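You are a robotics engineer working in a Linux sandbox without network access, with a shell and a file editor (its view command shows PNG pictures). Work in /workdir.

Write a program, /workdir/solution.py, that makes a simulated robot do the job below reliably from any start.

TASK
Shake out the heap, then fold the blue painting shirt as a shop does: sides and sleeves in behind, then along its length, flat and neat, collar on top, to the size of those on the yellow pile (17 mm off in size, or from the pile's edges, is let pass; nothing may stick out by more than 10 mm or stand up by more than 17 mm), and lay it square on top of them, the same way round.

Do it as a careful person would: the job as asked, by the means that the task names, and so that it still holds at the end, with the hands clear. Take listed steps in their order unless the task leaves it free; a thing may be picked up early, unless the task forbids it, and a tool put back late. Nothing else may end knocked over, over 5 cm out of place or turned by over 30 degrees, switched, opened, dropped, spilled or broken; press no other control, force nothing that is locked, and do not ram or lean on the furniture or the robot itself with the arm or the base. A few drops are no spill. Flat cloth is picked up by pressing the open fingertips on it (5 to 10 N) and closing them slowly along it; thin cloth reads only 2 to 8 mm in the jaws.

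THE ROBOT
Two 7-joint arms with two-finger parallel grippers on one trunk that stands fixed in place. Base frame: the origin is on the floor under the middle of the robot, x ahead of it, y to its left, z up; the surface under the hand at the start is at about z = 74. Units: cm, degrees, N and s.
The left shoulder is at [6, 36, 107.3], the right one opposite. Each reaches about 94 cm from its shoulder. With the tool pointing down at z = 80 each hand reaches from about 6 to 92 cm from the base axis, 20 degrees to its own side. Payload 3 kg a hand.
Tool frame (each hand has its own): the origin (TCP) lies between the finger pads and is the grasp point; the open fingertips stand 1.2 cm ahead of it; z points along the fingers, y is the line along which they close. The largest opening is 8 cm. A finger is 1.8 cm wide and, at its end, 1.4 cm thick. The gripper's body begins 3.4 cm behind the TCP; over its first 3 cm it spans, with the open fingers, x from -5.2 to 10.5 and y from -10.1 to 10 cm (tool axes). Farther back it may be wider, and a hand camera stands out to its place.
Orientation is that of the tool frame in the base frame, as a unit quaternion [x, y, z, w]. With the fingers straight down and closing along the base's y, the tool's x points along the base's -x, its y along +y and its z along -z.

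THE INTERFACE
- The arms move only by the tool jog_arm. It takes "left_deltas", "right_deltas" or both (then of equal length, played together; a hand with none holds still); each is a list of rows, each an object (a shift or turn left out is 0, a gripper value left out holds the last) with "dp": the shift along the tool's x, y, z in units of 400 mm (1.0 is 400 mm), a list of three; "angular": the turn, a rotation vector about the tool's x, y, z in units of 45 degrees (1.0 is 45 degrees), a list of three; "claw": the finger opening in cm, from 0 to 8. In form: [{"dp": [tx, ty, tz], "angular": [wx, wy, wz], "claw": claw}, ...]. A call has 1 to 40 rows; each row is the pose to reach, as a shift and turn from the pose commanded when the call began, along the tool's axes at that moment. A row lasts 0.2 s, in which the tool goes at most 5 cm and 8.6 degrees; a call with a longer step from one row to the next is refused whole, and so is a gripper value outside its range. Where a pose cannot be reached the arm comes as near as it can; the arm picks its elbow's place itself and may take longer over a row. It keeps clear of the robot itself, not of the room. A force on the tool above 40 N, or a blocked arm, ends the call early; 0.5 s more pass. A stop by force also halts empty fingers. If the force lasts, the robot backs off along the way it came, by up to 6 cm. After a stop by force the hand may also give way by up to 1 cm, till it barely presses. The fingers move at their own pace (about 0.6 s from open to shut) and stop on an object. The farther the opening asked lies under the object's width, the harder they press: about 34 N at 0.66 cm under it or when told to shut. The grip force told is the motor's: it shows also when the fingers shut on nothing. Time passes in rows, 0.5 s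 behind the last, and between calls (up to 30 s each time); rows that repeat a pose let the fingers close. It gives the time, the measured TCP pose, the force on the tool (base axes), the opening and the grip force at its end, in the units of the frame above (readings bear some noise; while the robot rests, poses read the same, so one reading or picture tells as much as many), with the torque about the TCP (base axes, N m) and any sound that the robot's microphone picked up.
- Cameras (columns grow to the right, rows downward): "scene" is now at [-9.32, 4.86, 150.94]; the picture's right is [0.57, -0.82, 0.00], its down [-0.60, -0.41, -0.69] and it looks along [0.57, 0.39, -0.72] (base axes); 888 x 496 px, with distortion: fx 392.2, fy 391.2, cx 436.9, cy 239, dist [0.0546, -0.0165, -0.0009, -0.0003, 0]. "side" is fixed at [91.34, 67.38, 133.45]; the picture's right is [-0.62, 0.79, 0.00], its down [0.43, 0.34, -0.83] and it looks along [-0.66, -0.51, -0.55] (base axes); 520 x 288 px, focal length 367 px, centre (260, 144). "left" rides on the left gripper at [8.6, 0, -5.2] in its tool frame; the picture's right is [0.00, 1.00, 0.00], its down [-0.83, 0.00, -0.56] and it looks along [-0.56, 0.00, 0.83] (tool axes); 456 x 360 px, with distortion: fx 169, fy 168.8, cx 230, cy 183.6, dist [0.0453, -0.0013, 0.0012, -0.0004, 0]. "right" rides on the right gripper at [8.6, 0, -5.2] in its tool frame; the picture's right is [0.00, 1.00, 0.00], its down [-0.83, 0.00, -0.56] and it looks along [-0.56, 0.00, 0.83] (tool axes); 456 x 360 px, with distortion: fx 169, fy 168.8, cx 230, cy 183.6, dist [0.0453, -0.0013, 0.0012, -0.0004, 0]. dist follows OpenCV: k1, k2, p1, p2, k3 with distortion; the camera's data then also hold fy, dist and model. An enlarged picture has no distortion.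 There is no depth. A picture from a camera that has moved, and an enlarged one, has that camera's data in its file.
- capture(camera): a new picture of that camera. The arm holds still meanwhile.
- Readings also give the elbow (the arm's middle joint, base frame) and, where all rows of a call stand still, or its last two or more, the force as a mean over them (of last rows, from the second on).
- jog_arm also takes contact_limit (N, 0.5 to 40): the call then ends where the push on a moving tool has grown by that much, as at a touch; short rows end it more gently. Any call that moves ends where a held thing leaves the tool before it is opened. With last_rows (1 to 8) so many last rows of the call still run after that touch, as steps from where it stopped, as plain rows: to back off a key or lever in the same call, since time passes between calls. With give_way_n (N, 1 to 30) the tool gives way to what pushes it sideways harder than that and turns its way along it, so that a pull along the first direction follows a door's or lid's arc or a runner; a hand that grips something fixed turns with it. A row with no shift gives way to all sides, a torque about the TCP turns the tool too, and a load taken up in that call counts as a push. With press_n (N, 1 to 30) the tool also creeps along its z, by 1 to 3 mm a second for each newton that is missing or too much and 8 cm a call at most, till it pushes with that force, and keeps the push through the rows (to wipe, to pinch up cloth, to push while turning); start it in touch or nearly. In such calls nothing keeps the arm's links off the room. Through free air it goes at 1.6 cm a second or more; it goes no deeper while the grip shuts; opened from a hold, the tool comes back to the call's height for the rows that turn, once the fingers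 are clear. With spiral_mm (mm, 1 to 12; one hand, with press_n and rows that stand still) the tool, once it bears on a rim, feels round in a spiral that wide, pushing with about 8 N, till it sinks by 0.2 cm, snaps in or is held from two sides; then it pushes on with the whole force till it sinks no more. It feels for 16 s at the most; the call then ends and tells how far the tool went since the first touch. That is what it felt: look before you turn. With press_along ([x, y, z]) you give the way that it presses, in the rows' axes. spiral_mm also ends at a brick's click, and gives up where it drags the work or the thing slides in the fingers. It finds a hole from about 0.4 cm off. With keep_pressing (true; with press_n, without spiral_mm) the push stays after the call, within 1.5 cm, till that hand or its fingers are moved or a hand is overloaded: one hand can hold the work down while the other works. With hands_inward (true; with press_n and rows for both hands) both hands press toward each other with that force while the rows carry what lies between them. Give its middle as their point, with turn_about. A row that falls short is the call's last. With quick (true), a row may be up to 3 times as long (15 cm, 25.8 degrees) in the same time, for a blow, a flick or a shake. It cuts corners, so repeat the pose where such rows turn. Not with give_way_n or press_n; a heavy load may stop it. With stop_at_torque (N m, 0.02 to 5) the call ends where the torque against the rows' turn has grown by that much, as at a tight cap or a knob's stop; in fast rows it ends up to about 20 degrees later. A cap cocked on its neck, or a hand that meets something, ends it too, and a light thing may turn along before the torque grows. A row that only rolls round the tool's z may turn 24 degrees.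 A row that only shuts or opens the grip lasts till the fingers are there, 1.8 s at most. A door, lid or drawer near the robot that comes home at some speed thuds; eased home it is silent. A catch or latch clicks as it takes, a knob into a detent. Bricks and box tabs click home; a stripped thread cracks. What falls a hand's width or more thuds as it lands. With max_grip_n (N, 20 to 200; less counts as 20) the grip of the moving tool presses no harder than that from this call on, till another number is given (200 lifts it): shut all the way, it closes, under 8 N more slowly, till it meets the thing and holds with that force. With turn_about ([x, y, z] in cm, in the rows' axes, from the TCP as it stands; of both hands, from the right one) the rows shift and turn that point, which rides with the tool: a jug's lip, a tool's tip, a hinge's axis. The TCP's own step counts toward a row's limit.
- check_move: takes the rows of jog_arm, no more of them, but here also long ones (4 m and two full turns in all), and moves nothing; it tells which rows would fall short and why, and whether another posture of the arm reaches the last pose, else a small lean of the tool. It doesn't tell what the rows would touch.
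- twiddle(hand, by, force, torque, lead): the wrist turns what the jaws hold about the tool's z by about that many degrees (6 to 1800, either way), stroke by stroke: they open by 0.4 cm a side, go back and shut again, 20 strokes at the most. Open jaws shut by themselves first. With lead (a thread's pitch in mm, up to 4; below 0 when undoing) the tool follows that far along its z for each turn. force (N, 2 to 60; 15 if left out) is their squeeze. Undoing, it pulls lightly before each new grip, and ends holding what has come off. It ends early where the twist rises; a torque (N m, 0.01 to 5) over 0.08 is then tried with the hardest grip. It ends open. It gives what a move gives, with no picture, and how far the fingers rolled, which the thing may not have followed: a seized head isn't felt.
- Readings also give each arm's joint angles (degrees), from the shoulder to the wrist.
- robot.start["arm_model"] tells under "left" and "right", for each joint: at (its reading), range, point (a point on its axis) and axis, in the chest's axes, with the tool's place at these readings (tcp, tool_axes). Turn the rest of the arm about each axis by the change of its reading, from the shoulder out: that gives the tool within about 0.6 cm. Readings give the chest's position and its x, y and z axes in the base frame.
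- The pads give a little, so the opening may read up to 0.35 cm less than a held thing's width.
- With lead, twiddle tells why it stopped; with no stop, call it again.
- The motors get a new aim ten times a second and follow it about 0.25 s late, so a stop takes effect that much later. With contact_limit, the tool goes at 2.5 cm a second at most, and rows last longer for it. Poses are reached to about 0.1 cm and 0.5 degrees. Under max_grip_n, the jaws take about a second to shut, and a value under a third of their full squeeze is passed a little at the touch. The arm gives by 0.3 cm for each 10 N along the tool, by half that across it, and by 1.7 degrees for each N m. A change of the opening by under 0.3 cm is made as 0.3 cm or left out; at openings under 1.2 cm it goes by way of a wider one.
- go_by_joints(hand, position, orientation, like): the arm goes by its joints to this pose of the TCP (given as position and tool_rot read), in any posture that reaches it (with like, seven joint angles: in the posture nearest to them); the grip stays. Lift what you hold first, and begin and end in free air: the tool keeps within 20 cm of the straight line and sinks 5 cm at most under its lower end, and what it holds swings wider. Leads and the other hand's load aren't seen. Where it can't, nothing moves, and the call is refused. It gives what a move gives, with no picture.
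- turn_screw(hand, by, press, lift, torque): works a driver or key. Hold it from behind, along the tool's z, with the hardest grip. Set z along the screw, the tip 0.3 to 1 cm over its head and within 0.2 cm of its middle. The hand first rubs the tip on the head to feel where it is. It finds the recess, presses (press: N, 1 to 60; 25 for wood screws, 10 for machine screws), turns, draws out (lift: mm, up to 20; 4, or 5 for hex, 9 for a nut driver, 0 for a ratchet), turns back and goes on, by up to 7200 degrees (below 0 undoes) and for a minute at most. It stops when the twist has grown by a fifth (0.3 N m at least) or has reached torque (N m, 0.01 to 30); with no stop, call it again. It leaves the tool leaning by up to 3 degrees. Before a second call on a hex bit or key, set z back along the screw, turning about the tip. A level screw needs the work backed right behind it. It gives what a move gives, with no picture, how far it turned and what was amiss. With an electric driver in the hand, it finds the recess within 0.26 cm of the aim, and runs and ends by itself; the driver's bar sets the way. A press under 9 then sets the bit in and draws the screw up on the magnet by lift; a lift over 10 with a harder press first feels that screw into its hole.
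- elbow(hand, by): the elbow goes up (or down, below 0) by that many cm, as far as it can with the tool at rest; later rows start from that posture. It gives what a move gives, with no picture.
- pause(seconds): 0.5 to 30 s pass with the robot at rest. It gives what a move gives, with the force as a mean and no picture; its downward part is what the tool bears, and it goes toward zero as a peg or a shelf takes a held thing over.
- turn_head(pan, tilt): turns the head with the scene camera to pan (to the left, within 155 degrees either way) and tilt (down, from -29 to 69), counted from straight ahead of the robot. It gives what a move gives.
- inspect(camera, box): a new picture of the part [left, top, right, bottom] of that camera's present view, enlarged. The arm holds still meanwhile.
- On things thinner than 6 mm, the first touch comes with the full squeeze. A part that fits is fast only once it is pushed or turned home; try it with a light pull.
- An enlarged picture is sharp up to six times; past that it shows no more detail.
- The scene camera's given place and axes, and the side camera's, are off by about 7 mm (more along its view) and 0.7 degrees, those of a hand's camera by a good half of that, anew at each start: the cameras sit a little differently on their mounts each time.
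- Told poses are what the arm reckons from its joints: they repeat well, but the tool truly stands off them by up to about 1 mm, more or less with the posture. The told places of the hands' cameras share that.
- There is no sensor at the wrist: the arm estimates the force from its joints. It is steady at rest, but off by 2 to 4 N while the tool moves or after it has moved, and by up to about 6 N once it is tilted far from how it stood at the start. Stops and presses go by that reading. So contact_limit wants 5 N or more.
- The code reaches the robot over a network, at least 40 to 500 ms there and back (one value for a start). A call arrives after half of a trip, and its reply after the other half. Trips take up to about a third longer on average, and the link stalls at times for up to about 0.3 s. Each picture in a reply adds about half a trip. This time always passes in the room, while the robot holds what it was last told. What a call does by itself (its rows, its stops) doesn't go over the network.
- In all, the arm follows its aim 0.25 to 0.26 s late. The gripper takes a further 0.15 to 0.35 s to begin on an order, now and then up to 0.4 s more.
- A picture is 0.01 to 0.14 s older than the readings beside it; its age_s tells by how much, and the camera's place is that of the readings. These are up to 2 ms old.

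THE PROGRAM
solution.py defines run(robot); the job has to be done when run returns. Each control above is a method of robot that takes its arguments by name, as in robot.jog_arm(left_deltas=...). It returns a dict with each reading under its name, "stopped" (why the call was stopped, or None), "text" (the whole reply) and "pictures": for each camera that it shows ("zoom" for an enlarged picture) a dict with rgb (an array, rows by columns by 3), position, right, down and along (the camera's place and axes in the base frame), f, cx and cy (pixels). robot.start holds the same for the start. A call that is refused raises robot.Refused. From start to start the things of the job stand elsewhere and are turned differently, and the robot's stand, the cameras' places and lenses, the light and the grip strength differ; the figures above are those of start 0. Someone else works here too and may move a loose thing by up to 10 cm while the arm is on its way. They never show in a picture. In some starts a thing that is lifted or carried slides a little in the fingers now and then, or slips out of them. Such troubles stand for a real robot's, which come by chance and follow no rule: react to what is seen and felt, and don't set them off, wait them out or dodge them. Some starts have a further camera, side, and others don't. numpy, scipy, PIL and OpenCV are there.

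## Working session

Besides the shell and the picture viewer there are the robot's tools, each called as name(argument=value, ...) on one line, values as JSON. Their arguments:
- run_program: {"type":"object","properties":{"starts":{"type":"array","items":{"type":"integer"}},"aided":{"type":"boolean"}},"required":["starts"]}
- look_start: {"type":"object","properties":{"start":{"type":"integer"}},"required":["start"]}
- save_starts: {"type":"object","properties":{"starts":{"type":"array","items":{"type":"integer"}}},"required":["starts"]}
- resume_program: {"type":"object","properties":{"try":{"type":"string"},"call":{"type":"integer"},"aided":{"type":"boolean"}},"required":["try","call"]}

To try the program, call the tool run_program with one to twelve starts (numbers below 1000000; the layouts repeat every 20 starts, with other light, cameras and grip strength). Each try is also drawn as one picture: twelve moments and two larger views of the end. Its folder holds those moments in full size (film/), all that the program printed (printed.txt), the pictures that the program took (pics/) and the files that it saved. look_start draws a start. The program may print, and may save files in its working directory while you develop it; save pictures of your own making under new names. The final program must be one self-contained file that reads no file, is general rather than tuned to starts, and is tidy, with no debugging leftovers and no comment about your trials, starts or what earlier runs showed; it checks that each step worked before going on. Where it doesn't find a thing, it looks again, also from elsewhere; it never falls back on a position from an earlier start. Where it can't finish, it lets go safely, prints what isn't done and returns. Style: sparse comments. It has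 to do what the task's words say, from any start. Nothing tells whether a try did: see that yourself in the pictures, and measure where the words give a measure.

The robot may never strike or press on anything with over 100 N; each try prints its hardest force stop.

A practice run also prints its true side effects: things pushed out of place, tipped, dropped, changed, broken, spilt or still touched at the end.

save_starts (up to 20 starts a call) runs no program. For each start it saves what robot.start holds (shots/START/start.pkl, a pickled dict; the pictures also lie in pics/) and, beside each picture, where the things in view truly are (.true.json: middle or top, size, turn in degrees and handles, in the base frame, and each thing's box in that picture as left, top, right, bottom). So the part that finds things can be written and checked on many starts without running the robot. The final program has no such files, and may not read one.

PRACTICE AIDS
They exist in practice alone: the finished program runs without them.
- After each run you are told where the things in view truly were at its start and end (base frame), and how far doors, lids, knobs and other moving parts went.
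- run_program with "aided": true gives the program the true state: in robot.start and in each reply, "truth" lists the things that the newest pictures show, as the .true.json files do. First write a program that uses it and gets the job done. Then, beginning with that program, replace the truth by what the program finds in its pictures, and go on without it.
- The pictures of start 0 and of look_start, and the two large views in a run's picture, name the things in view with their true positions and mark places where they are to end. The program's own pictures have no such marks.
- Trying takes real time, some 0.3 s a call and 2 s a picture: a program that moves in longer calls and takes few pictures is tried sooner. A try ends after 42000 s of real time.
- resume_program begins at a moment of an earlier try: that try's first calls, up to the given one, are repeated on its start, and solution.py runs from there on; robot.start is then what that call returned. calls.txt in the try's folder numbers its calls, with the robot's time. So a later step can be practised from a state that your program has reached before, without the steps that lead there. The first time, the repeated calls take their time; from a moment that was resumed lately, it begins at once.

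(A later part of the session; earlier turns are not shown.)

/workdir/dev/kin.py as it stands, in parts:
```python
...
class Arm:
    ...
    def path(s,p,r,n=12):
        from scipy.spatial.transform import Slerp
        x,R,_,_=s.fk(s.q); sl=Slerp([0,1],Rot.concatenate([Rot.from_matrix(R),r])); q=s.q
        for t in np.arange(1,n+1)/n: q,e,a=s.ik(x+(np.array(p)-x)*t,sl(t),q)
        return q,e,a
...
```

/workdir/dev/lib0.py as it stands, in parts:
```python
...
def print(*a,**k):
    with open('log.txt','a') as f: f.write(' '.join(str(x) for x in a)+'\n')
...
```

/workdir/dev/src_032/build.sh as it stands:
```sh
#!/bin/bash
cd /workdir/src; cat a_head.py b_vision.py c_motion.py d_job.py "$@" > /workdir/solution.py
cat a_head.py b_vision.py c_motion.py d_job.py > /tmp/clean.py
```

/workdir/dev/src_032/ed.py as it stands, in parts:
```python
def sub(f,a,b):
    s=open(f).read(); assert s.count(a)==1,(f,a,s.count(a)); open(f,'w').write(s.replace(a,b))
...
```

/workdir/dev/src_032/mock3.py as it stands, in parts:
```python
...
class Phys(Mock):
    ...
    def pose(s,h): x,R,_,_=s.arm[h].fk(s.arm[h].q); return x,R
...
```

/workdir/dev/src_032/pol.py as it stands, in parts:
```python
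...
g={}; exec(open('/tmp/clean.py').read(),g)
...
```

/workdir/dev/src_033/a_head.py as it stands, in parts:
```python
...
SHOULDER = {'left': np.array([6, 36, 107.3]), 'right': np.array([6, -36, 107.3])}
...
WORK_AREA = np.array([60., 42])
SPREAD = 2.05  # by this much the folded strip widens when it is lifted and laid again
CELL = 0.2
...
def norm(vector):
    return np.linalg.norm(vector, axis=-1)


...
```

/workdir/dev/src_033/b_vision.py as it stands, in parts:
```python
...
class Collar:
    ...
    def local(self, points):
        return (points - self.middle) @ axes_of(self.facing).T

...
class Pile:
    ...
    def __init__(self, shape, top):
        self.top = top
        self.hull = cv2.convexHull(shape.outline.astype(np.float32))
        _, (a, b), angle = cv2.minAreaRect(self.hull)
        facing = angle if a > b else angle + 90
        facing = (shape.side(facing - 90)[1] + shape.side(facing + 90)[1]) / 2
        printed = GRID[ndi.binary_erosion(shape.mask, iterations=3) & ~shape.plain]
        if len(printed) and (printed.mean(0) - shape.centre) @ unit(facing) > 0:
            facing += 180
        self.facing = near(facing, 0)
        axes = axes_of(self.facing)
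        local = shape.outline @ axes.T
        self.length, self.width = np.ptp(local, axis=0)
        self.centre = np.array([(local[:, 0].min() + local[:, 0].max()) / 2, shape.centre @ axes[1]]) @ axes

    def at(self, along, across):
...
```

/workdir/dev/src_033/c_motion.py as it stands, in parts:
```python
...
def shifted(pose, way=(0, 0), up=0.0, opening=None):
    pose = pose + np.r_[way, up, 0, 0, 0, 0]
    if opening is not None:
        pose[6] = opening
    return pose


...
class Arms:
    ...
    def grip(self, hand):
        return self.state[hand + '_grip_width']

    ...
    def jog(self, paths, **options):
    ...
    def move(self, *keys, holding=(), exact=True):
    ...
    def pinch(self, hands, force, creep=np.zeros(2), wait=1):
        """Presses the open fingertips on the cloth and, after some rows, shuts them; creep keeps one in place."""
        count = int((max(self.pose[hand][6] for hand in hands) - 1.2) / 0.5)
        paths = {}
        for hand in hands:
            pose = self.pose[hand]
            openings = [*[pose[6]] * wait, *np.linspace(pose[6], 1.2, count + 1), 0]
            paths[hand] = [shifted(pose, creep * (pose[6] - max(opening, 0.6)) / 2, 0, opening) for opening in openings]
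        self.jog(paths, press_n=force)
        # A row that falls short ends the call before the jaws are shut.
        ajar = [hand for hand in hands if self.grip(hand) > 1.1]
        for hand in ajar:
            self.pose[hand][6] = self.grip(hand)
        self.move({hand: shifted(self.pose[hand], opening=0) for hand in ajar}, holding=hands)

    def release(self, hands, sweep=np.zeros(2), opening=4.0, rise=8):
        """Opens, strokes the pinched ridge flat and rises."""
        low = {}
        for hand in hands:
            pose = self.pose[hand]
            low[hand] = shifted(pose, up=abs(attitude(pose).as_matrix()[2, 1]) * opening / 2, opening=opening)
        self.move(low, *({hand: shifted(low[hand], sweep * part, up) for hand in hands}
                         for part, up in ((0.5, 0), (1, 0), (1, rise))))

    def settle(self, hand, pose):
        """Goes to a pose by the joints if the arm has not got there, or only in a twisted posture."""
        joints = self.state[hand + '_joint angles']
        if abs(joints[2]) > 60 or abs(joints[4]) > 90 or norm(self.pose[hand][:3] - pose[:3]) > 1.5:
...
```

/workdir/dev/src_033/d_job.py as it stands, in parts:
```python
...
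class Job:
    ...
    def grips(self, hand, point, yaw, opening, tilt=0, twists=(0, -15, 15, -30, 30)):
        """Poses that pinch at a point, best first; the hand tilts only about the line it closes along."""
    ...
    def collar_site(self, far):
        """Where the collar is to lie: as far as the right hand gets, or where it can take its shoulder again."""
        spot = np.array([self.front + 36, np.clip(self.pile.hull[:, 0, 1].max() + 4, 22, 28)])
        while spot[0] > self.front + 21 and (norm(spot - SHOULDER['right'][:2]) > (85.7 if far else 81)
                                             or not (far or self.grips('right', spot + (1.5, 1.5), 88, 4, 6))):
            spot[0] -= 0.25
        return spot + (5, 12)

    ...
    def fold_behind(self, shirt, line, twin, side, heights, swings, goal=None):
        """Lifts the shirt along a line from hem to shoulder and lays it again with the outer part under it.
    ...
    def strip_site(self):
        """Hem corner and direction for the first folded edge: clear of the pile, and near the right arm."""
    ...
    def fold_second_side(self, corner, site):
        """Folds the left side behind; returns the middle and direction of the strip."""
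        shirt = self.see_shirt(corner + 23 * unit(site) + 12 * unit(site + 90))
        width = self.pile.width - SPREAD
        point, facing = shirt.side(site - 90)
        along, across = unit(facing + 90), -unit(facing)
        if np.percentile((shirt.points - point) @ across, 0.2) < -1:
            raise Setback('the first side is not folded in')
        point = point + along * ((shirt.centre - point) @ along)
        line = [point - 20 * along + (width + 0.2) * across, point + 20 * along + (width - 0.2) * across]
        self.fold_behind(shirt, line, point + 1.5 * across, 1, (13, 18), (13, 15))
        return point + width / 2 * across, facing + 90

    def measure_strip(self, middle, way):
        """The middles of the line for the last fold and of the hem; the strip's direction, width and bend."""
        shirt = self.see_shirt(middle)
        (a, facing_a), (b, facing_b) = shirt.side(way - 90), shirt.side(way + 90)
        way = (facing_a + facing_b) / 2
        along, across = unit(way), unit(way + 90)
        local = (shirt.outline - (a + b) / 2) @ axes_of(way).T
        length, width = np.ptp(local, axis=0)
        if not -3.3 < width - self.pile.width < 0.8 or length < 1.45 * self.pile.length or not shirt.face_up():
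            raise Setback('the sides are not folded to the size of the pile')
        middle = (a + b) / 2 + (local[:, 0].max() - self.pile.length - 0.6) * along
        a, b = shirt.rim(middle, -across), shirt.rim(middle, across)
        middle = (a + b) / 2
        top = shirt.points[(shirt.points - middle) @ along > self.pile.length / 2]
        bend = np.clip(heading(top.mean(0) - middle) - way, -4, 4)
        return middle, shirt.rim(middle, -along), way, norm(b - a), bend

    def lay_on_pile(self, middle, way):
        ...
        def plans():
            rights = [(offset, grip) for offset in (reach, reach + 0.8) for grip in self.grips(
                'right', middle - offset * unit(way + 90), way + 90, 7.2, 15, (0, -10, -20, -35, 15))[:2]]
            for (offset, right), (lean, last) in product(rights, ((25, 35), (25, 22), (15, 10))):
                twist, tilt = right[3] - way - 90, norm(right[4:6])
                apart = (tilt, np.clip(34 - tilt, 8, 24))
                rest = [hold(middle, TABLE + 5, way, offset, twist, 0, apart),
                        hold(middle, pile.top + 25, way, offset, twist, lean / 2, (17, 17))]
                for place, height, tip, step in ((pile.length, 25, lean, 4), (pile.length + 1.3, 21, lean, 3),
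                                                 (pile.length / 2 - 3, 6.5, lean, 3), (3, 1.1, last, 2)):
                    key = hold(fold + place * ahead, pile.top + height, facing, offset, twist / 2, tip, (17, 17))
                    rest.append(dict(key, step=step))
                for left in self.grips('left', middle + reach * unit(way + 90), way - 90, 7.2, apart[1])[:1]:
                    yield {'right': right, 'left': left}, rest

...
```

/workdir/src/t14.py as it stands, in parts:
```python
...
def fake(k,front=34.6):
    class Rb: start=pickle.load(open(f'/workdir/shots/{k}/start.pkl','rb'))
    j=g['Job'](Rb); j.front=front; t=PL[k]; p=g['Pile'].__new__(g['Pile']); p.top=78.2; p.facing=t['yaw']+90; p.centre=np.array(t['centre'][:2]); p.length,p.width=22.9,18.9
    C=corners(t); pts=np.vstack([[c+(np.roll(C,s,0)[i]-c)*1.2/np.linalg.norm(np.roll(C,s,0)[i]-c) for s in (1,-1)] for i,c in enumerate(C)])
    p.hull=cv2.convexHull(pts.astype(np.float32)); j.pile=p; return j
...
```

View /workdir/dev/v.jpg

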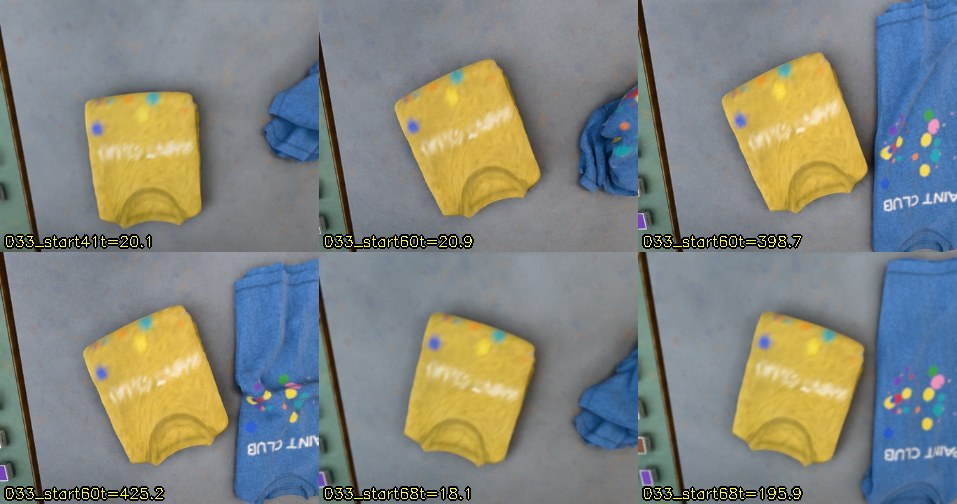

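```bash
cd /workdir/src; cat > /tmp/e1.py <<'E'
import sys; sys.path.insert(0,'/workdir/src')
from ed import *
sub('b_vision.py',"""        local = shape.outline @ axes.T
        self.length, self.width = np.ptp(local, axis=0)
        self.centre = np.array([(local[:, 0].min() + local[:, 0].max()) / 2, shape.centre @ axes[1]]) @ axes
""","""        along, across = ((shape.outline - shape.centre) @ axes.T).T
        left, right = (np.median(across[(np.abs(along) < 8) & (side * across > 0)]) for side in (1, -1))
        self.length, self.width = np.ptp(along), left - right + 0.2
        self.centre = shape.centre + np.array([along.min() + along.max(), left + right]) / 2 @ axes
""")
sub('a_head.py','SPREAD = 2.05 ','SPREAD = 1.85 ')
sub('d_job.py','-3.3 < width - self.pile.width < 0.8 or','-3 < width - self.pile.width < 1 or')
sub('d_job.py','(0, -10, -20, -35, 15))[:2]]','(0, -10, 10))[:2]]')
sub('c_motion.py',"""        self.jog(paths, press_n=force)
        # A row that falls short ends the call before the jaws are shut.
        ajar = [hand for hand in hands if self.grip(hand) > 1.1]
""","""        try:
            self.jog(paths, press_n=force)
        except Setback:
            if max(map(self.grip, hands)) > 2.5:
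                raise
        # A thick ridge or a row that falls short can end the call before the jaws are shut.
        ajar = [hand for hand in hands if self.grip(hand) > 0.85]
""")
sub('c_motion.py',"""        self.move(low, *({hand: shifted(low[hand], sweep * part, up) for hand in hands}
                         for part, up in ((0.5, 0), (1, 0), (1, rise))))
""","""        try:
            self.move(low, *({hand: shifted(low[hand], sweep * part, up) for hand in hands}
                             for part, up in ((0.5, 0), (1, 0), (1, rise))))
        except Setback:
            self.move({hand: shifted(self.pose[hand], up=rise, opening=opening) for hand in hands}, exact=False)
""")
sub('d_job.py',"""        while spot[0] > self.front + 21 and (norm(spot - SHOULDER['right'][:2]) > (85.7 if far else 81)
                                             or not (far or self.grips('right', spot + (1.5, 1.5), 88, 4, 6))):""",
"""        while spot[0] > self.front + 19.5 and (norm(spot - SHOULDER['right'][:2]) > (85.7 if far else 81)
                                               or not (far or self.grips('right', spot + (3, 2.5), 88, 4, 6))):""")
sub('d_job.py',"""        point = point + along * ((shirt.centre - point) @ along)
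        line = [point - 20 * along + (width + 0.2) * across, point + 20 * along + (width - 0.2) * across]
        self.fold_behind(shirt, line, point + 1.5 * across, 1, (13, 18), (13, 15))
""","""        point = point + along * ((shirt.centre - point) @ along)
        if np.ptp(shirt.outline @ across) > self.pile.width + 1:
            line = [point - 20 * along + (width + 0.2) * across, point + 20 * along + (width - 0.2) * across]
            self.fold_behind(shirt, line, point + 1.5 * across, 1, (13, 18), (13, 15))
""")
E
python3 /tmp/e1.py; ./build.sh z_dev.py y_all.py; cat > t24.py <<'E'
from t14 import *
unit=g['unit']
for k in range(20):
    j=fake(k); c,way=j.strip_site(); out=[]
    for drag in (0,5.5):
      for drift in (1.2,2,2.7,3.5):
        m=c+(20.8+drift*.3-drag)*unit(way)+(8.2+drift)*unit(way+90); ok='-'
        for off in (4.5,5.3):
            G=j.grips('right',m-off*unit(way+90),way+90,7.2,15,(0,-10,10))
            if G: ok='%.1f/%d/%d'%(off,G[0][3]-way-90,np.linalg.norm(G[0][4:6])); break
        out.append('%-11s'%ok)
      out.append('|')
    print('%2d'%k,(j.collar_site(False)).round(1),*out)
E
python3 t24.py; python3 t15.py 033_start41 033_start68 033_start60 033_start58 032_start27
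```

```text
 0 [60.6 38.8] -           -           -           -           | 4.5/0/7     4.5/-10/8   4.5/-10/15  4.5/0/15    |
 1 [62.4 34.9] -           -           -           4.5/0/23    | 4.5/0/6     4.5/0/7     4.5/0/15    4.5/0/15    |
 2 [67.4 34. ] 4.5/0/7     4.5/10/9    4.5/10/15   4.5/0/15    | 4.5/0/7     4.5/0/7     4.5/0/7     4.5/0/7     |
 3 [62.8 34. ] 4.5/0/7     5.3/0/7     -           -           | 4.5/0/7     4.5/0/7     4.5/0/7     4.5/0/7     |
 4 [67.4 34. ] 4.5/0/14    4.5/0/15    4.5/0/15    4.5/0/15    | 4.5/0/15    4.5/0/15    4.5/0/15    4.5/0/15    |
 5 [62.8 34. ] 4.5/0/7     5.3/-10/7   -           -           | 4.5/0/7     4.5/0/7     4.5/0/7     4.5/0/13    |
 6 [67.4 34. ] 4.5/0/15    4.5/0/15    4.5/0/15    4.5/0/15    | 4.5/0/15    4.5/0/15    4.5/0/15    4.5/0/15    |
 7 [67.4 34. ] 4.5/0/15    4.5/0/15    4.5/0/15    4.5/0/15    | 4.5/0/15    4.5/0/15    4.5/0/15    4.5/0/15    |
 8 [59.1 37.6] -           -           -           -           | 4.5/0/7     4.5/0/7     4.5/-10/6   4.5/-10/6   |
 9 [64.8 35.1] 4.5/0/7     4.5/-10/15  4.5/-10/15  4.5/-10/15  | 4.5/0/15    4.5/0/15    4.5/0/15    4.5/0/15    |
10 [62.8 34. ] 4.5/0/7     4.5/0/7     4.5/-10/8   4.5/0/15    | 4.5/0/7     4.5/0/7     4.5/0/15    4.5/0/15    |
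11 [67.4 34. ] 4.5/0/15    4.5/0/15    4.5/0/15    4.5/0/15    | 4.5/0/15    4.5/0/15    4.5/0/15    4.5/0/15    |
12 [67.4 34. ] 4.5/0/15    4.5/0/15    4.5/0/15    4.5/0/15    | 4.5/0/15    4.5/0/15    4.5/0/15    4.5/0/15    |
13 [63.8 36.2] 4.5/-10/6   -           -           -           | 4.5/0/15    4.5/0/15    4.5/0/15    4.5/0/15    |
14 [67.4 34. ] 4.5/0/15    4.5/0/15    4.5/0/15    4.5/0/15    | 4.5/0/15    4.5/0/15    4.5/0/15    4.5/0/15    |
15 [61.8 34.8] 4.5/-10/7   -           4.5/-10/12  4.5/0/21    | 4.5/0/7     4.5/0/15    4.5/0/15    4.5/0/15    |
16 [62.8 34. ] 4.5/0/7     4.5/0/7     5.3/0/7     -           | 4.5/0/7     4.5/0/7     4.5/0/7     4.5/0/7     |
17 [63.4 37.6] -           -           -           4.5/-10/23  | 4.5/0/7     4.5/0/15    4.5/0/15    4.5/0/15    |
18 [61.6 35.2] 4.5/-10/6   4.5/-10/6   5.3/-10/6   -           | 4.5/0/7     4.5/0/7     4.5/0/7     4.5/0/7     |
19 [67.4 34. ] 4.5/0/15    4.5/0/15    4.5/0/15    4.5/0/15    | 4.5/0/15    4.5/0/15    4.5/0/15    4.5/0/15    |
033_start41 true [68.3, 8.8] 4.0 err [0.14 0.16]
   t=20.1 [68.2  8.9] 4.1 22.9 19.1
033_start68 true [58.3, 9.6] -17.0 err [-0.02 -0.4 ]
   t=18.1 [58.1  9.8] -17.2 22.4 18.8
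   t=195.9 [58.1  9.8] -16.7 22.5 18.9
033_start60 true [59.2, 10.1] 23.0 err [0.02 0.01]
   t=20.9 [59.2  9.9] 22.4 23.1 19.2
   t=398.7 [59.3 10. ] 22.9 23.2 19.2
   t=425.2 [59.2 10. ] 22.6 23.2 19.2
033_start58 true [61.0, 8.0] -11.0 err [ 0.34 -0.01]
   t=18.8 [60.8  8.3] -10.8 22.8 18.9
   t=245.3 [60.9  8.2] -10.6 22.9 18.9
032_start27 true [61.8, -0.9] 6.0 err [-0.03 -0.34]
   t=22.8 [61.5 -0.9] 5.6 22.3 18.6
   t=259.7 [61.5 -0.9] 6.1 22.3 18.6
   t=716.8 [61.5 -0.9] 6.0 22.3 18.6
```

run_program(starts=[80,88,61,97])

```text
start 80: the program ran to its end; ended at 317 s after 110 calls; force stops 0; side effects: none; picture: runs/034_start80/film.png
truly, at the start (base frame, cm): blue painting shirt middle [56.6, 37.7, 77.0], its own corners (two of the hem, then the upper outer ends) [[63.7, 38.5, 74.2], [58.2, 37.9, 74.1], [53.0, 47.9, 74.1], [62.6, 30.2, 74.1]], the middle of its top edge [48.0, 40.4, 74.4], 20% lying open; folded yellow painting shirt middle [59.2, 10.1, 77.1], turned -67.0 degrees; folded yellow painting shirt middle [60.0, 10.8, 75.0], turned -70.0 degrees; orange paint pan middle [54.0, -19.5, 74.7], turned -89.0 degrees; teal paint pan middle [60.5, -19.5, 74.7], turned -86.0 degrees; beige paint pan middle [54.0, -24.7, 74.7], turned -87.0 degrees; brown paint pan middle [67.0, -19.5, 74.7], turned -92.0 degrees; pink paint pan middle [60.5, -24.7, 74.7], turned -93.0 degrees; purple paint pan middle [73.5, -19.5, 74.7], turned -89.0 degrees; yellow paint pan middle [67.0, -24.7, 74.7], turned -90.0 degrees
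truly, at the end (base frame, cm): blue painting shirt middle [58.5, 9.3, 79.2], its own corners (two of the hem, then the upper outer ends) [[64.3, 16.8, 78.7], [67.9, 6.4, 78.7], [61.4, 15.9, 79.3], [66.5, 10.1, 79.1]], the middle of its top edge [69.2, 13.1, 78.3], 30% lying open; grey paint pan middle [60.5, -29.9, 74.7], turned -91.0 degrees; pink paint pan middle [60.5, -24.7, 74.7], turned -93.0 degrees; blue paint pan middle [54.0, -29.9, 74.7], turned -94.0 degrees; beige paint pan middle [54.0, -24.7, 74.7], turned -87.0 degrees; black paint pan middle [67.0, -29.9, 74.7], turned -88.0 degrees; yellow paint pan middle [67.0, -24.7, 74.7], turned -90.0 degrees; teal paint pan middle [60.5, -19.5, 74.7], turned -86.0 degrees; orange paint pan middle [54.0, -19.5, 74.7], turned -89.0 degrees; folded yellow painting shirt middle [59.2, 10.1, 77.1], turned -67.0 degrees; brown paint pan middle [67.0, -19.5, 74.7], turned -92.0 degrees; red paint pan middle [73.5, -29.9, 74.7], turned -94.0 degrees; green paint pan middle [73.5, -24.7, 74.7], turned -87.0 degrees; folded yellow painting shirt middle [60.0, 10.8, 75.0], turned -70.0 degrees; purple paint pan middle [73.5, -19.5, 74.7], turned -89.0 degrees; keeper bar middle [54.0, -47.5, 75.3], turned -90.0 degrees
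90 t=273.8 r=2902 lay_on_pile | l [44.9,9.7,89.9] w2.98 F[-2,1,0] q[-78,-5,-16] | r [49.3,-1.1,90.2] w3.05 F[-2,0,-1] q[20,-12,-21] 
#91 t=278.8 r=2913 final_check/check_result/look | l [65.4,10.2,102.4] w8.00 F[0,1,-1] q[-121,-28,93] | r [59.8,-28.0,99.9] w7.97 F[0,-1,0] q[70,-14,52] 
#92 t=281.4 r=2919 go_by_joints | l [65.4,10.2,102.4] w8.00 F[0,0,-1] q[-121,-28,93] | r [60.0,-28.0,100.0] w7.97 F[1,1,-1] q[8,-1,51] 
#93 t=286.3 r=2930 go_by_joints | l [65.5,10.2,102.3] w8.00 F[0,-1,0] q[4,5,88] | r [60.0,-28.0,100.0] w7.97 F[0,0,0] q[8,-1,51] 
  #94 inspect left final_check/check_result/look
   beyond [[-0.0, 0.4], [0.3, 1.2]] step 0.4
#95 t=287.7 r=2935 final_check/check_result/look | l [65.4,10.2,102.3] w8.00 F[0,0,0] q[4,5,88] | r [60.0,-28.0,100.0] w7.97 F[0,0,0] q[8,-1,51] 
  #96 inspect left final_check/check_result/look
#97 t=296.9 r=3064 pat/pat | l [66.6,7.6,84.1] w3.00 F[-1,0,-1] q[0,0,43] | r [60.0,-28.0,100.0] w7.97 F[1,-1,0] q[8,-1,51] 
#98 t=298.3 r=3082 pat/pat | l [66.6,7.8,84.0] w3.00 F[-2,-1,0] q[-1,0,43] | r [60.0,-28.0,100.0] w7.97 F[1,1,0] q[8,-1,52] 
#99 t=300.9 r=3088 pat/check_result/look | l [65.4,10.2,102.3] w7.97 F[-1,1,0] q[4,5,88] | r [60.0,-28.0,100.0] w7.97 F[-1,0,-2] q[8,-1,51] 
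  #100 inspect left pat/check_result/look
   beyond [[0.1, 0.5], [0.0, 1.3]] step 0.5
#101 t=308.7 r=3201 pat/pat | l [61.0,15.8,84.1] w3.00 F[-1,0,-1] q[-2,1,34] | r [60.0,-28.0,100.0] w7.97 F[2,-1,-1] q[8,-1,51] 
#102 t=311.2 r=3213 final_check/check_result/look | l [65.5,10.2,102.3] w7.97 F[0,1,-1] q[3,6,88] | r [60.0,-28.0,100.0] w7.97 F[0,1,0] q[8,-1,51] 
  #103 inspect left final_check/check_result/look
   beyond [[0.1, 0.6], [0.1, 1.3]] step 0.6
#104 t=312.7 r=3218 final_check/check_result/look | l [65.4,10.2,102.3] w7.97 F[0,0,0] q[3,5,88] | r [60.0,-28.0,100.0] w7.97 F[1,1,-1] q[8,0,52] 
  #105 inspect left final_check/check_result/look
Not done: the folded shirt does not match the pile.
#106 t=314.1 r=3222  | l [65.4,10.2,102.3] w7.97 F[0,0,0] q[3,5,88] | r [60.0,-28.0,100.0] w7.97 F[1,1,-1] q[8,0,52] 
front 33.999999999999964 err [0.22534799 0.08810331] pile [58.99395718 10.21513744] 23.212906 23.618799626331406 19.519994850298023 77.99
#107 t=315.5 r=3225 stereo | l [67.0,4.3,102.8] w7.97 F[0,0,-1] q[4,4,88] | r [60.0,-28.0,100.0] w7.97 F[1,-1,1] q[8,-1,51] 
  #108 inspect left stereo
#109 t=317.1 r=3229 stereo | l [66.9,16.3,102.6] w7.97 F[0,1,0] q[1,4,82] | r [60.0,-28.0,100.0] w7.97 F[1,-2,-1] q[8,-1,52] 
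  #110 inspect left stereo

start 88: the program ran to its end; ended at 308 s after 102 calls; force stops 0; side effects: none; picture: runs/034_start88/film.png
truly, at the start (base frame, cm): blue painting shirt middle [58.3, 40.3, 77.0], its own corners (two of the hem, then the upper outer ends) [[51.3, 39.5, 74.2], [56.8, 40.1, 74.1], [62.0, 30.1, 74.1], [52.4, 47.8, 74.1]], the middle of its top edge [67.0, 37.6, 74.4], 20% lying open; folded yellow painting shirt middle [58.3, 9.6, 77.1], turned -107.0 degrees; folded yellow painting shirt middle [59.3, 9.8, 75.0], turned -110.0 degrees; orange paint pan middle [54.0, -19.5, 74.7], turned -89.0 degrees; teal paint pan middle [60.5, -19.5, 74.7], turned -86.0 degrees; beige paint pan middle [54.0, -24.7, 74.7], turned -87.0 degrees
truly, at the end (base frame, cm): blue painting shirt middle [57.1, 10.7, 79.2], its own corners (two of the hem, then the upper outer ends) [[65.6, 18.2, 77.0], [62.7, 6.3, 78.6], [63.2, 12.4, 78.3], [64.2, 7.1, 78.9]], the middle of its top edge [68.3, 6.1, 78.3], 31% lying open; grey paint pan middle [60.5, -29.9, 74.7], turned -91.0 degrees; pink paint pan middle [60.5, -24.7, 74.7], turned -93.0 degrees; blue paint pan middle [54.0, -29.9, 74.7], turned -94.0 degrees; beige paint pan middle [54.0, -24.7, 74.7], turned -87.0 degrees; black paint pan middle [67.0, -29.9, 74.7], turned -88.0 degrees; yellow paint pan middle [67.0, -24.7, 74.7], turned -90.0 degrees; teal paint pan middle [60.5, -19.5, 74.7], turned -86.0 degrees; orange paint pan middle [54.0, -19.5, 74.7], turned -89.0 degrees; folded yellow painting shirt middle [58.3, 9.6, 77.1], turned -107.0 degrees; brown paint pan middle [67.0, -19.5, 74.7], turned -92.0 degrees; red paint pan middle [73.5, -29.9,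 74.7], turned -94.0 degrees; green paint pan middle [73.5, -24.7, 74.7], turned -87.0 degrees; folded yellow painting shirt middle [59.3, 9.8, 75.0], turned -110.0 degrees; purple paint pan middle [73.5, -19.5, 74.7], turned -89.0 degrees; keeper bar middle [54.0, -47.5, 75.3], turned -90.0 degrees
pinch | l [57.0,37.2,75.9] w0.68 F[-1,-1,2] q[1,46,33] | r [57.2,27.8,75.8] w0.72 F[0,0,2] q[10,-5,58] 
#83 t=267.5 r=2851 lay_on_pile | l [70.2,11.1,104.7] w0.67 F[3,-1,0] q[10,26,31] | r [67.4,1.4,104.7] w0.72 F[0,-1,0] q[-1,-16,26] 
#84 t=272.1 r=3002 lay_on_pile | l [50.7,17.2,81.0] w0.67 F[4,0,1] q[-28,136,25] | r [47.7,7.4,81.0] w0.70 F[0,-1,0] q[-53,-34,-8] 
#85 t=273.7 r=3039 lay_on_pile | l [46.9,18.4,89.9] w2.95 F[3,0,1] q[-36,126,12] | r [43.8,8.6,90.1] w3.01 F[-1,-2,-2] q[-62,-36,3] 
#86 t=279.0 r=3049 final_check/check_result/look | l [64.4,9.8,102.4] w7.99 F[-1,1,0] q[-18,15,88] | r [60.0,-28.0,99.9] w7.99 F[-1,1,-1] q[-52,7,51] 
  #87 inspect left final_check/check_result/look
   beyond [[-0.1, 0.8], [0.5, 0.5]] step 0.4
#88 t=280.4 r=3054 final_check/check_result/look | l [64.4,9.9,102.3] w7.99 F[-1,1,0] q[-18,15,88] | r [60.0,-28.0,100.0] w7.99 F[-1,0,-1] q[-52,7,52] 
  #89 inspect left final_check/check_result/look
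#90 t=289.4 r=3193 pat/pat | l [62.4,3.1,80.3] w3.01 F[1,0,3] q[-14,14,38] | r [60.0,-27.9,100.0] w7.99 F[-1,0,0] q[-52,7,52] 
#91 t=291.1 r=3224 pat/pat | l [62.2,3.1,83.8] w2.99 F[0,0,0] q[-14,13,42] | r [60.0,-27.9,100.0] w7.99 F[0,0,0] q[-52,7,52] 
#92 t=293.3 r=3228 pat/check_result/look | l [64.3,9.8,102.3] w7.97 F[0,0,0] q[-20,16,88] | r [60.0,-28.0,100.0] w7.99 F[1,0,-1] q[-52,7,52] 
  #93 inspect left pat/check_result/look
   beyond [[0.0, 0.7], [0.3, 0.5]] step 0.4
#94 t=301.5 r=3357 pat/pat | l [63.0,13.0,84.0] w3.02 F[0,0,0] q[-17,14,38] | r [60.0,-28.0,100.0] w7.99 F[0,0,0] q[-56,8,52] 
#95 t=303.9 r=3363 final_check/check_result/look | l [64.5,9.9,102.4] w7.99 F[0,1,0] q[-20,16,89] | r [60.0,-28.0,100.0] w7.99 F[1,0,-1] q[-56,8,52] 
  #96 inspect left final_check/check_result/look
   beyond [[0.1, 0.9], [0.4, 0.6]] step 0.3
#97 t=305.2 r=3367 final_check/check_result/look | l [64.5,9.9,102.3] w7.99 F[-1,1,-1] q[-20,16,88] | r [60.0,-28.0,99.9] w7.99 F[1,0,-1] q[-56,8,52] 
  #98 inspect left final_check/check_result/look
   beyond: accepted
The folded shirt lies on the pile.
front 34.39999999999996 err [0.48362017 0.09836082] pile [58.01672535  9.87061442] -16.57428 23.422297381797875 19.508682076953296 77.97
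#99 t=306.8 r=3372 stereo | l [66.0,3.7,102.7] w7.99 F[1,1,-1] q[-19,16,88] | r [60.0,-28.0,100.0] w7.99 F[0,0,-1] q[-56,8,52] 
  #100 inspect left stereo
#101 t=308.3 r=3376 stereo | l [66.0,16.0,102.7] w7.99 F[0,1,0] q[-24,14,83] | r [60.0,-28.0,100.0] w7.99 F[0,-1,0] q[-56,8,52] 
  #102 inspect left stereo

start 61: the program ran to its end; ended at 287 s after 100 calls; force stops 0; side effects: none; picture: runs/034_start61/film.png
truly, at the start (base frame, cm): blue painting shirt middle [58.4, 40.3, 77.0], its own corners (two of the hem, then the upper outer ends) [[51.3, 39.5, 74.2], [56.8, 40.1, 74.1], [62.0, 30.1, 74.1], [52.4, 47.8, 74.1]], the middle of its top edge [67.0, 37.6, 74.4], 20% lying open; folded yellow painting shirt middle [68.3, 8.8, 77.1], turned -86.0 degrees; folded yellow painting shirt middle [69.5, 9.4, 75.0], turned -89.0 degrees; teal paint pan middle [60.5, -19.5, 74.7], turned -86.0 degrees; orange paint pan middle [54.0, -19.5, 74.7], turned -89.0 degrees; brown paint pan middle [67.0, -19.5, 74.7], turned -92.0 degrees; purple paint pan middle [73.5, -19.5, 74.7], turned -89.0 degrees; pink paint pan middle [60.5, -24.7, 74.7], turned -93.0 degrees; beige paint pan middle [54.0, -24.7, 74.7], turned -87.0 degrees; yellow paint pan middle [67.0, -24.7, 74.7], turned -90.0 degrees; green paint pan middle [73.5, -24.7, 74.7], turned -87.0 degrees
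truly, at the end (base frame, cm): blue painting shirt middle [67.9, 8.7, 79.2], its own corners (two of the hem, then the upper outer ends) [[76.2, 11.0, 78.4], [74.9, 3.6, 79.0], [73.6, 12.8, 79.1], [75.5, 5.8, 79.3]], the middle of its top edge [79.2, 7.8, 78.4], 29% lying open; grey paint pan middle [60.5, -29.9, 74.7], turned -91.0 degrees; pink paint pan middle [60.5, -24.7, 74.7], turned -93.0 degrees; blue paint pan middle [54.0, -29.9, 74.7], turned -94.0 degrees; beige paint pan middle [54.0, -24.7, 74.7], turned -87.0 degrees; black paint pan middle [67.0, -29.9, 74.7], turned -88.0 degrees; yellow paint pan middle [67.0, -24.7, 74.7], turned -90.0 degrees; teal paint pan middle [60.5, -19.5, 74.7], turned -86.0 degrees; folded yellow painting shirt middle [68.6, 9.0, 77.1], turned -91.0 degrees; orange paint pan middle [54.0, -19.5, 74.7], turned -89.0 degrees; brown paint pan middle [67.0, -19.5, 74.7], turned -92.0 degrees; red paint pan middle [73.5, -29.9, 74.7], turned -94.0 degrees; green paint pan middle [73.5, -24.7, 74.7], turned -87.0 degrees; folded yellow painting shirt middle [69.6, 9.2, 75.0], turned -94.0 degrees; purple paint pan middle [73.5, -19.5, 74.7], turned -89.0 degrees; keeper bar middle [54.0, -47.5, 75.3], turned -90.0 degrees
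n_pile/pinch | l [58.1,36.2,75.8] w0.66 F[-1,0,12] q[8,43,29] | r [58.6,25.9,75.8] w0.70 F[1,2,10] q[11,-8,55] 
#81 t=244.6 r=2525 lay_on_pile | l [79.7,13.5,104.5] w0.62 F[-2,-3,-1] q[11,11,31] | r [79.6,2.7,104.1] w0.70 F[3,0,-2] q[12,-8,36] 
#82 t=248.2 r=2625 lay_on_pile | l [59.7,14.2,81.3] w0.62 F[0,-3,1] q[29,16,-31] | r [59.4,3.5,81.2] w0.70 F[1,0,-1] q[-25,-8,-18] 
#83 t=250.6 r=2665 lay_on_pile | l [55.8,14.3,90.2] w3.04 F[-1,-2,-1] q[36,16,-23] | r [55.6,3.4,90.1] w3.00 F[1,1,-2] q[-34,-6,-13] 
#84 t=256.1 r=2676 final_check/check_result/look | l [70.9,10.9,102.4] w7.96 F[0,2,1] q[15,-4,97] | r [59.9,-27.9,100.0] w7.96 F[2,1,1] q[-1,0,52] 
  #85 inspect left final_check/check_result/look
   beyond [[-0.3, -0.3], [-0.1, 1.2]] step 0.4
#86 t=257.7 r=2681 final_check/check_result/look | l [70.9,11.0,102.3] w7.96 F[-1,1,3] q[15,-3,97] | r [60.0,-28.0,100.0] w7.96 F[1,1,2] q[-1,0,52] 
  #87 inspect left final_check/check_result/look
#88 t=267.0 r=2835 pat/pat | l [74.6,3.9,80.4] w2.96 F[0,1,3] q[9,-10,54] | r [60.0,-28.0,100.0] w7.96 F[1,0,0] q[-1,0,52] 
#89 t=268.6 r=2866 pat/pat | l [74.6,4.0,83.9] w3.00 F[-1,-2,-2] q[9,-9,56] | r [60.0,-28.0,100.0] w7.96 F[1,1,0] q[-1,0,52] 
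#90 t=271.2 r=2872 pat/check_result/look | l [71.0,10.9,102.3] w7.96 F[0,-2,0] q[11,-1,97] | r [60.0,-28.1,100.0] w7.96 F[0,0,0] q[-1,1,51] 
  #91 inspect left pat/check_result/look
   beyond [[-0.3, 0.1], [0.1, 0.8]] step 0.4
#92 t=278.8 r=3004 pat/pat | l [72.6,13.8,84.0] w3.00 F[0,-1,-1] q[10,-9,48] | r [60.0,-28.1,100.0] w7.96 F[1,1,0] q[-1,1,51] 
#93 t=280.8 r=3007 final_check/check_result/look | l [71.0,10.9,102.5] w8.00 F[2,1,-1] q[13,-2,97] | r [60.0,-28.0,100.0] w7.96 F[-1,2,1] q[-1,0,52] 
  #94 inspect left final_check/check_result/look
   beyond [[-0.3, 0.1], [0.1, 0.8]] step 0.4
#95 t=282.4 r=3013 final_check/check_result/look | l [71.0,11.0,102.2] w8.00 F[2,1,-1] q[13,-2,97] | r [59.9,-27.9,100.0] w7.96 F[0,2,0] q[-1,0,52] 
  #96 inspect left final_check/check_result/look
   beyond: accepted
The folded shirt lies on the pile.
front 34.599999999999966 err [ 0.55987515 -0.06790401] pile [68.68033424  9.36805773] -0.8996582 23.05933671978488 19.33026320156362 78.07
#97 t=284.7 r=3020 stereo | l [72.9,8.2,102.4] w8.00 F[0,1,-1] q[11,-3,109] | r [60.0,-28.0,100.0] w7.96 F[-1,0,0] q[-1,0,52] 
  #98 inspect left stereo
#99 t=286.7 r=3025 stereo | l [75.8,14.6,102.7] w8.00 F[0,0,-2] q[8,-3,108] | r [60.1,-28.0,100.0] w7.96 F[0,-1,0] q[-1,0,51] 
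  #100 inspect left stereo

start 97: the program ran to its end; ended at 286 s after 102 calls; force stops 0; side effects: none; picture: runs/034_start97/film.png
truly, at the start (base frame, cm): blue painting shirt middle [56.6, 37.7, 77.0], its own corners (two of the hem, then the upper outer ends) [[63.7, 38.5, 74.2], [58.2, 37.9, 74.1], [53.0, 47.9, 74.1], [62.6, 30.2, 74.1]], the middle of its top edge [48.0, 40.4, 74.4], 20% lying open; folded yellow painting shirt middle [62.8, 8.9, 77.1], turned -67.0 degrees; folded yellow painting shirt middle [63.6, 9.6, 75.0], turned -70.0 degrees; brown paint pan middle [67.0, -19.5, 74.7], turned -92.0 degrees; teal paint pan middle [60.5, -19.5, 74.7], turned -86.0 degrees; purple paint pan middle [73.5, -19.5, 74.7], turned -89.0 degrees; orange paint pan middle [54.0, -19.5, 74.7], turned -89.0 degrees; yellow paint pan middle [67.0, -24.7, 74.7], turned -90.0 degrees; pink paint pan middle [60.5, -24.7, 74.7], turned -93.0 degrees; green paint pan middle [73.5, -24.7, 74.7], turned -87.0 degrees; beige paint pan middle [54.0, -24.7, 74.7], turned -87.0 degrees; black paint pan middle [67.0, -29.9, 74.7], turned -88.0 degrees; grey paint pan middle [60.5, -29.9, 74.7], turned -91.0 degrees; red paint pan middle [73.5, -29.9, 74.7], turned -94.0 degrees; blue paint pan middle [54.0, -29.9, 74.7], turned -94.0 degrees
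truly, at the end (base frame, cm): blue painting shirt middle [61.9, 8.6, 79.2], its own corners (two of the hem, then the upper outer ends) [[65.2, 17.3, 78.6], [70.3, 6.7, 78.8], [65.4, 12.4, 78.4], [70.6, 8.6, 79.0]], the middle of its top edge [73.0, 13.1, 78.3], 30% lying open; grey paint pan middle [60.5, -29.9, 74.7], turned -91.0 degrees; pink paint pan middle [60.5, -24.7, 74.7], turned -93.0 degrees; blue paint pan middle [54.0, -29.9, 74.7], turned -94.0 degrees; beige paint pan middle [54.0, -24.7, 74.7], turned -87.0 degrees; black paint pan middle [67.0, -29.9, 74.7], turned -88.0 degrees; yellow paint pan middle [67.0, -24.7, 74.7], turned -90.0 degrees; teal paint pan middle [60.5, -19.5, 74.7], turned -86.0 degrees; orange paint pan middle [54.0, -19.5, 74.7], turned -89.0 degrees; brown paint pan middle [67.0, -19.5, 74.7], turned -92.0 degrees; folded yellow painting shirt middle [62.8, 8.9, 77.1], turned -67.0 degrees; red paint pan middle [73.5, -29.9, 74.7], turned -94.0 degrees; green paint pan middle [73.5, -24.7, 74.7], turned -87.0 degrees; folded yellow painting shirt middle [63.6, 9.6, 75.0], turned -70.0 degrees; purple paint pan middle [73.5, -19.5, 74.7], turned -89.0 degrees; keeper bar middle [54.0, -47.5, 75.3], turned -90.0 degrees
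04 lay_on_pile | l [71.5,17.5,104.4] w0.77 F[0,-2,-1] q[9,-9,21] | r [75.4,8.0,104.2] w0.80 F[0,0,0] q[30,-9,40] 
#83 t=246.0 r=2612 lay_on_pile | l [52.6,9.6,81.1] w0.77 F[2,-1,1] q[-51,-12,-26] | r [56.5,-0.0,81.0] w0.80 F[0,2,0] q[15,-11,-24] 
#84 t=248.4 r=2653 lay_on_pile | l [48.9,8.1,90.1] w2.97 F[0,-1,-1] q[-71,-8,-14] | r [52.8,-1.6,90.0] w2.97 F[2,0,1] q[22,-15,-18] 
#85 t=252.6 r=2662 final_check/check_result/look | l [69.1,8.9,102.3] w7.98 F[0,0,2] q[-46,36,101] | r [60.0,-28.0,100.0] w7.98 F[0,1,0] q[64,-11,52] 
#86 t=254.9 r=2667 go_by_joints | l [69.2,8.9,102.3] w7.98 F[0,0,2] q[-46,36,101] | r [60.0,-28.0,100.0] w7.98 F[0,1,-1] q[9,-1,52] 
  #87 inspect left final_check/check_result/look
   beyond [[0.1, 0.2], [0.5, -0.4]] step 0.5
#88 t=256.2 r=2672 final_check/check_result/look | l [69.2,8.9,102.3] w7.98 F[0,0,2] q[-46,36,101] | r [60.1,-28.0,100.0] w7.98 F[0,2,0] q[9,-1,52] 
  #89 inspect left final_check/check_result/look
#90 t=266.1 r=2816 pat/pat | l [70.3,6.4,84.1] w2.97 F[0,0,0] q[-47,46,59] | r [60.0,-28.0,100.0] w7.98 F[0,0,0] q[9,-1,52] 
#91 t=267.3 r=2834 pat/pat | l [70.4,6.4,84.2] w2.97 F[0,0,0] q[-48,47,59] | r [60.0,-28.0,100.0] w7.98 F[0,-1,0] q[9,-1,52] 
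#92 t=270.5 r=2843 pat/check_result/look | l [69.1,8.9,102.3] w8.01 F[0,-1,0] q[-45,36,101] | r [59.9,-28.1,100.0] w7.98 F[0,1,0] q[9,-1,51] 
  #93 inspect left pat/check_result/look
   beyond [[0.2, 0.3], [0.4, -0.4]] step 0.4
#94 t=278.9 r=2984 pat/pat | l [64.6,14.6,84.2] w3.01 F[0,0,1] q[-51,48,50] | r [59.9,-28.0,100.0] w7.98 F[0,1,-1] q[9,-1,52] 
#95 t=281.3 r=2990 final_check/check_result/look | l [69.2,8.8,102.3] w7.98 F[0,0,2] q[-46,36,101] | r [59.9,-28.0,100.0] w7.98 F[0,0,0] q[9,0,51] 
  #96 inspect left final_check/check_result/look
   beyond [[0.1, 0.4], [0.5, -0.2]] step 0.4
#97 t=282.6 r=2994 final_check/check_result/look | l [69.3,8.9,102.2] w7.98 F[1,0,2] q[-46,36,101] | r [60.0,-28.1,100.0] w7.98 F[0,0,0] q[9,0,51] 
  #98 inspect left final_check/check_result/look
   beyond: accepted
The folded shirt lies on the pile.
front 34.19999999999996 err [0.40394178 0.06171762] pile [62.77662766  8.8894792 ] 23.70575 23.34287329789786 19.417471306058633 78.06
#99 t=284.1 r=2998 stereo | l [70.7,3.0,102.8] w7.98 F[1,0,2] q[-42,38,103] | r [60.0,-28.0,100.0] w7.98 F[-1,0,0] q[9,-1,52] 
  #100 inspect left stereo
#101 t=285.6 r=3001 stereo | l [70.7,14.9,102.8] w7.98 F[1,-1,2] q[-49,35,95] | r [60.0,-28.0,100.0] w7.98 F[0,1,0] q[9,-1,52] 
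  #102 inspect left stereo
```

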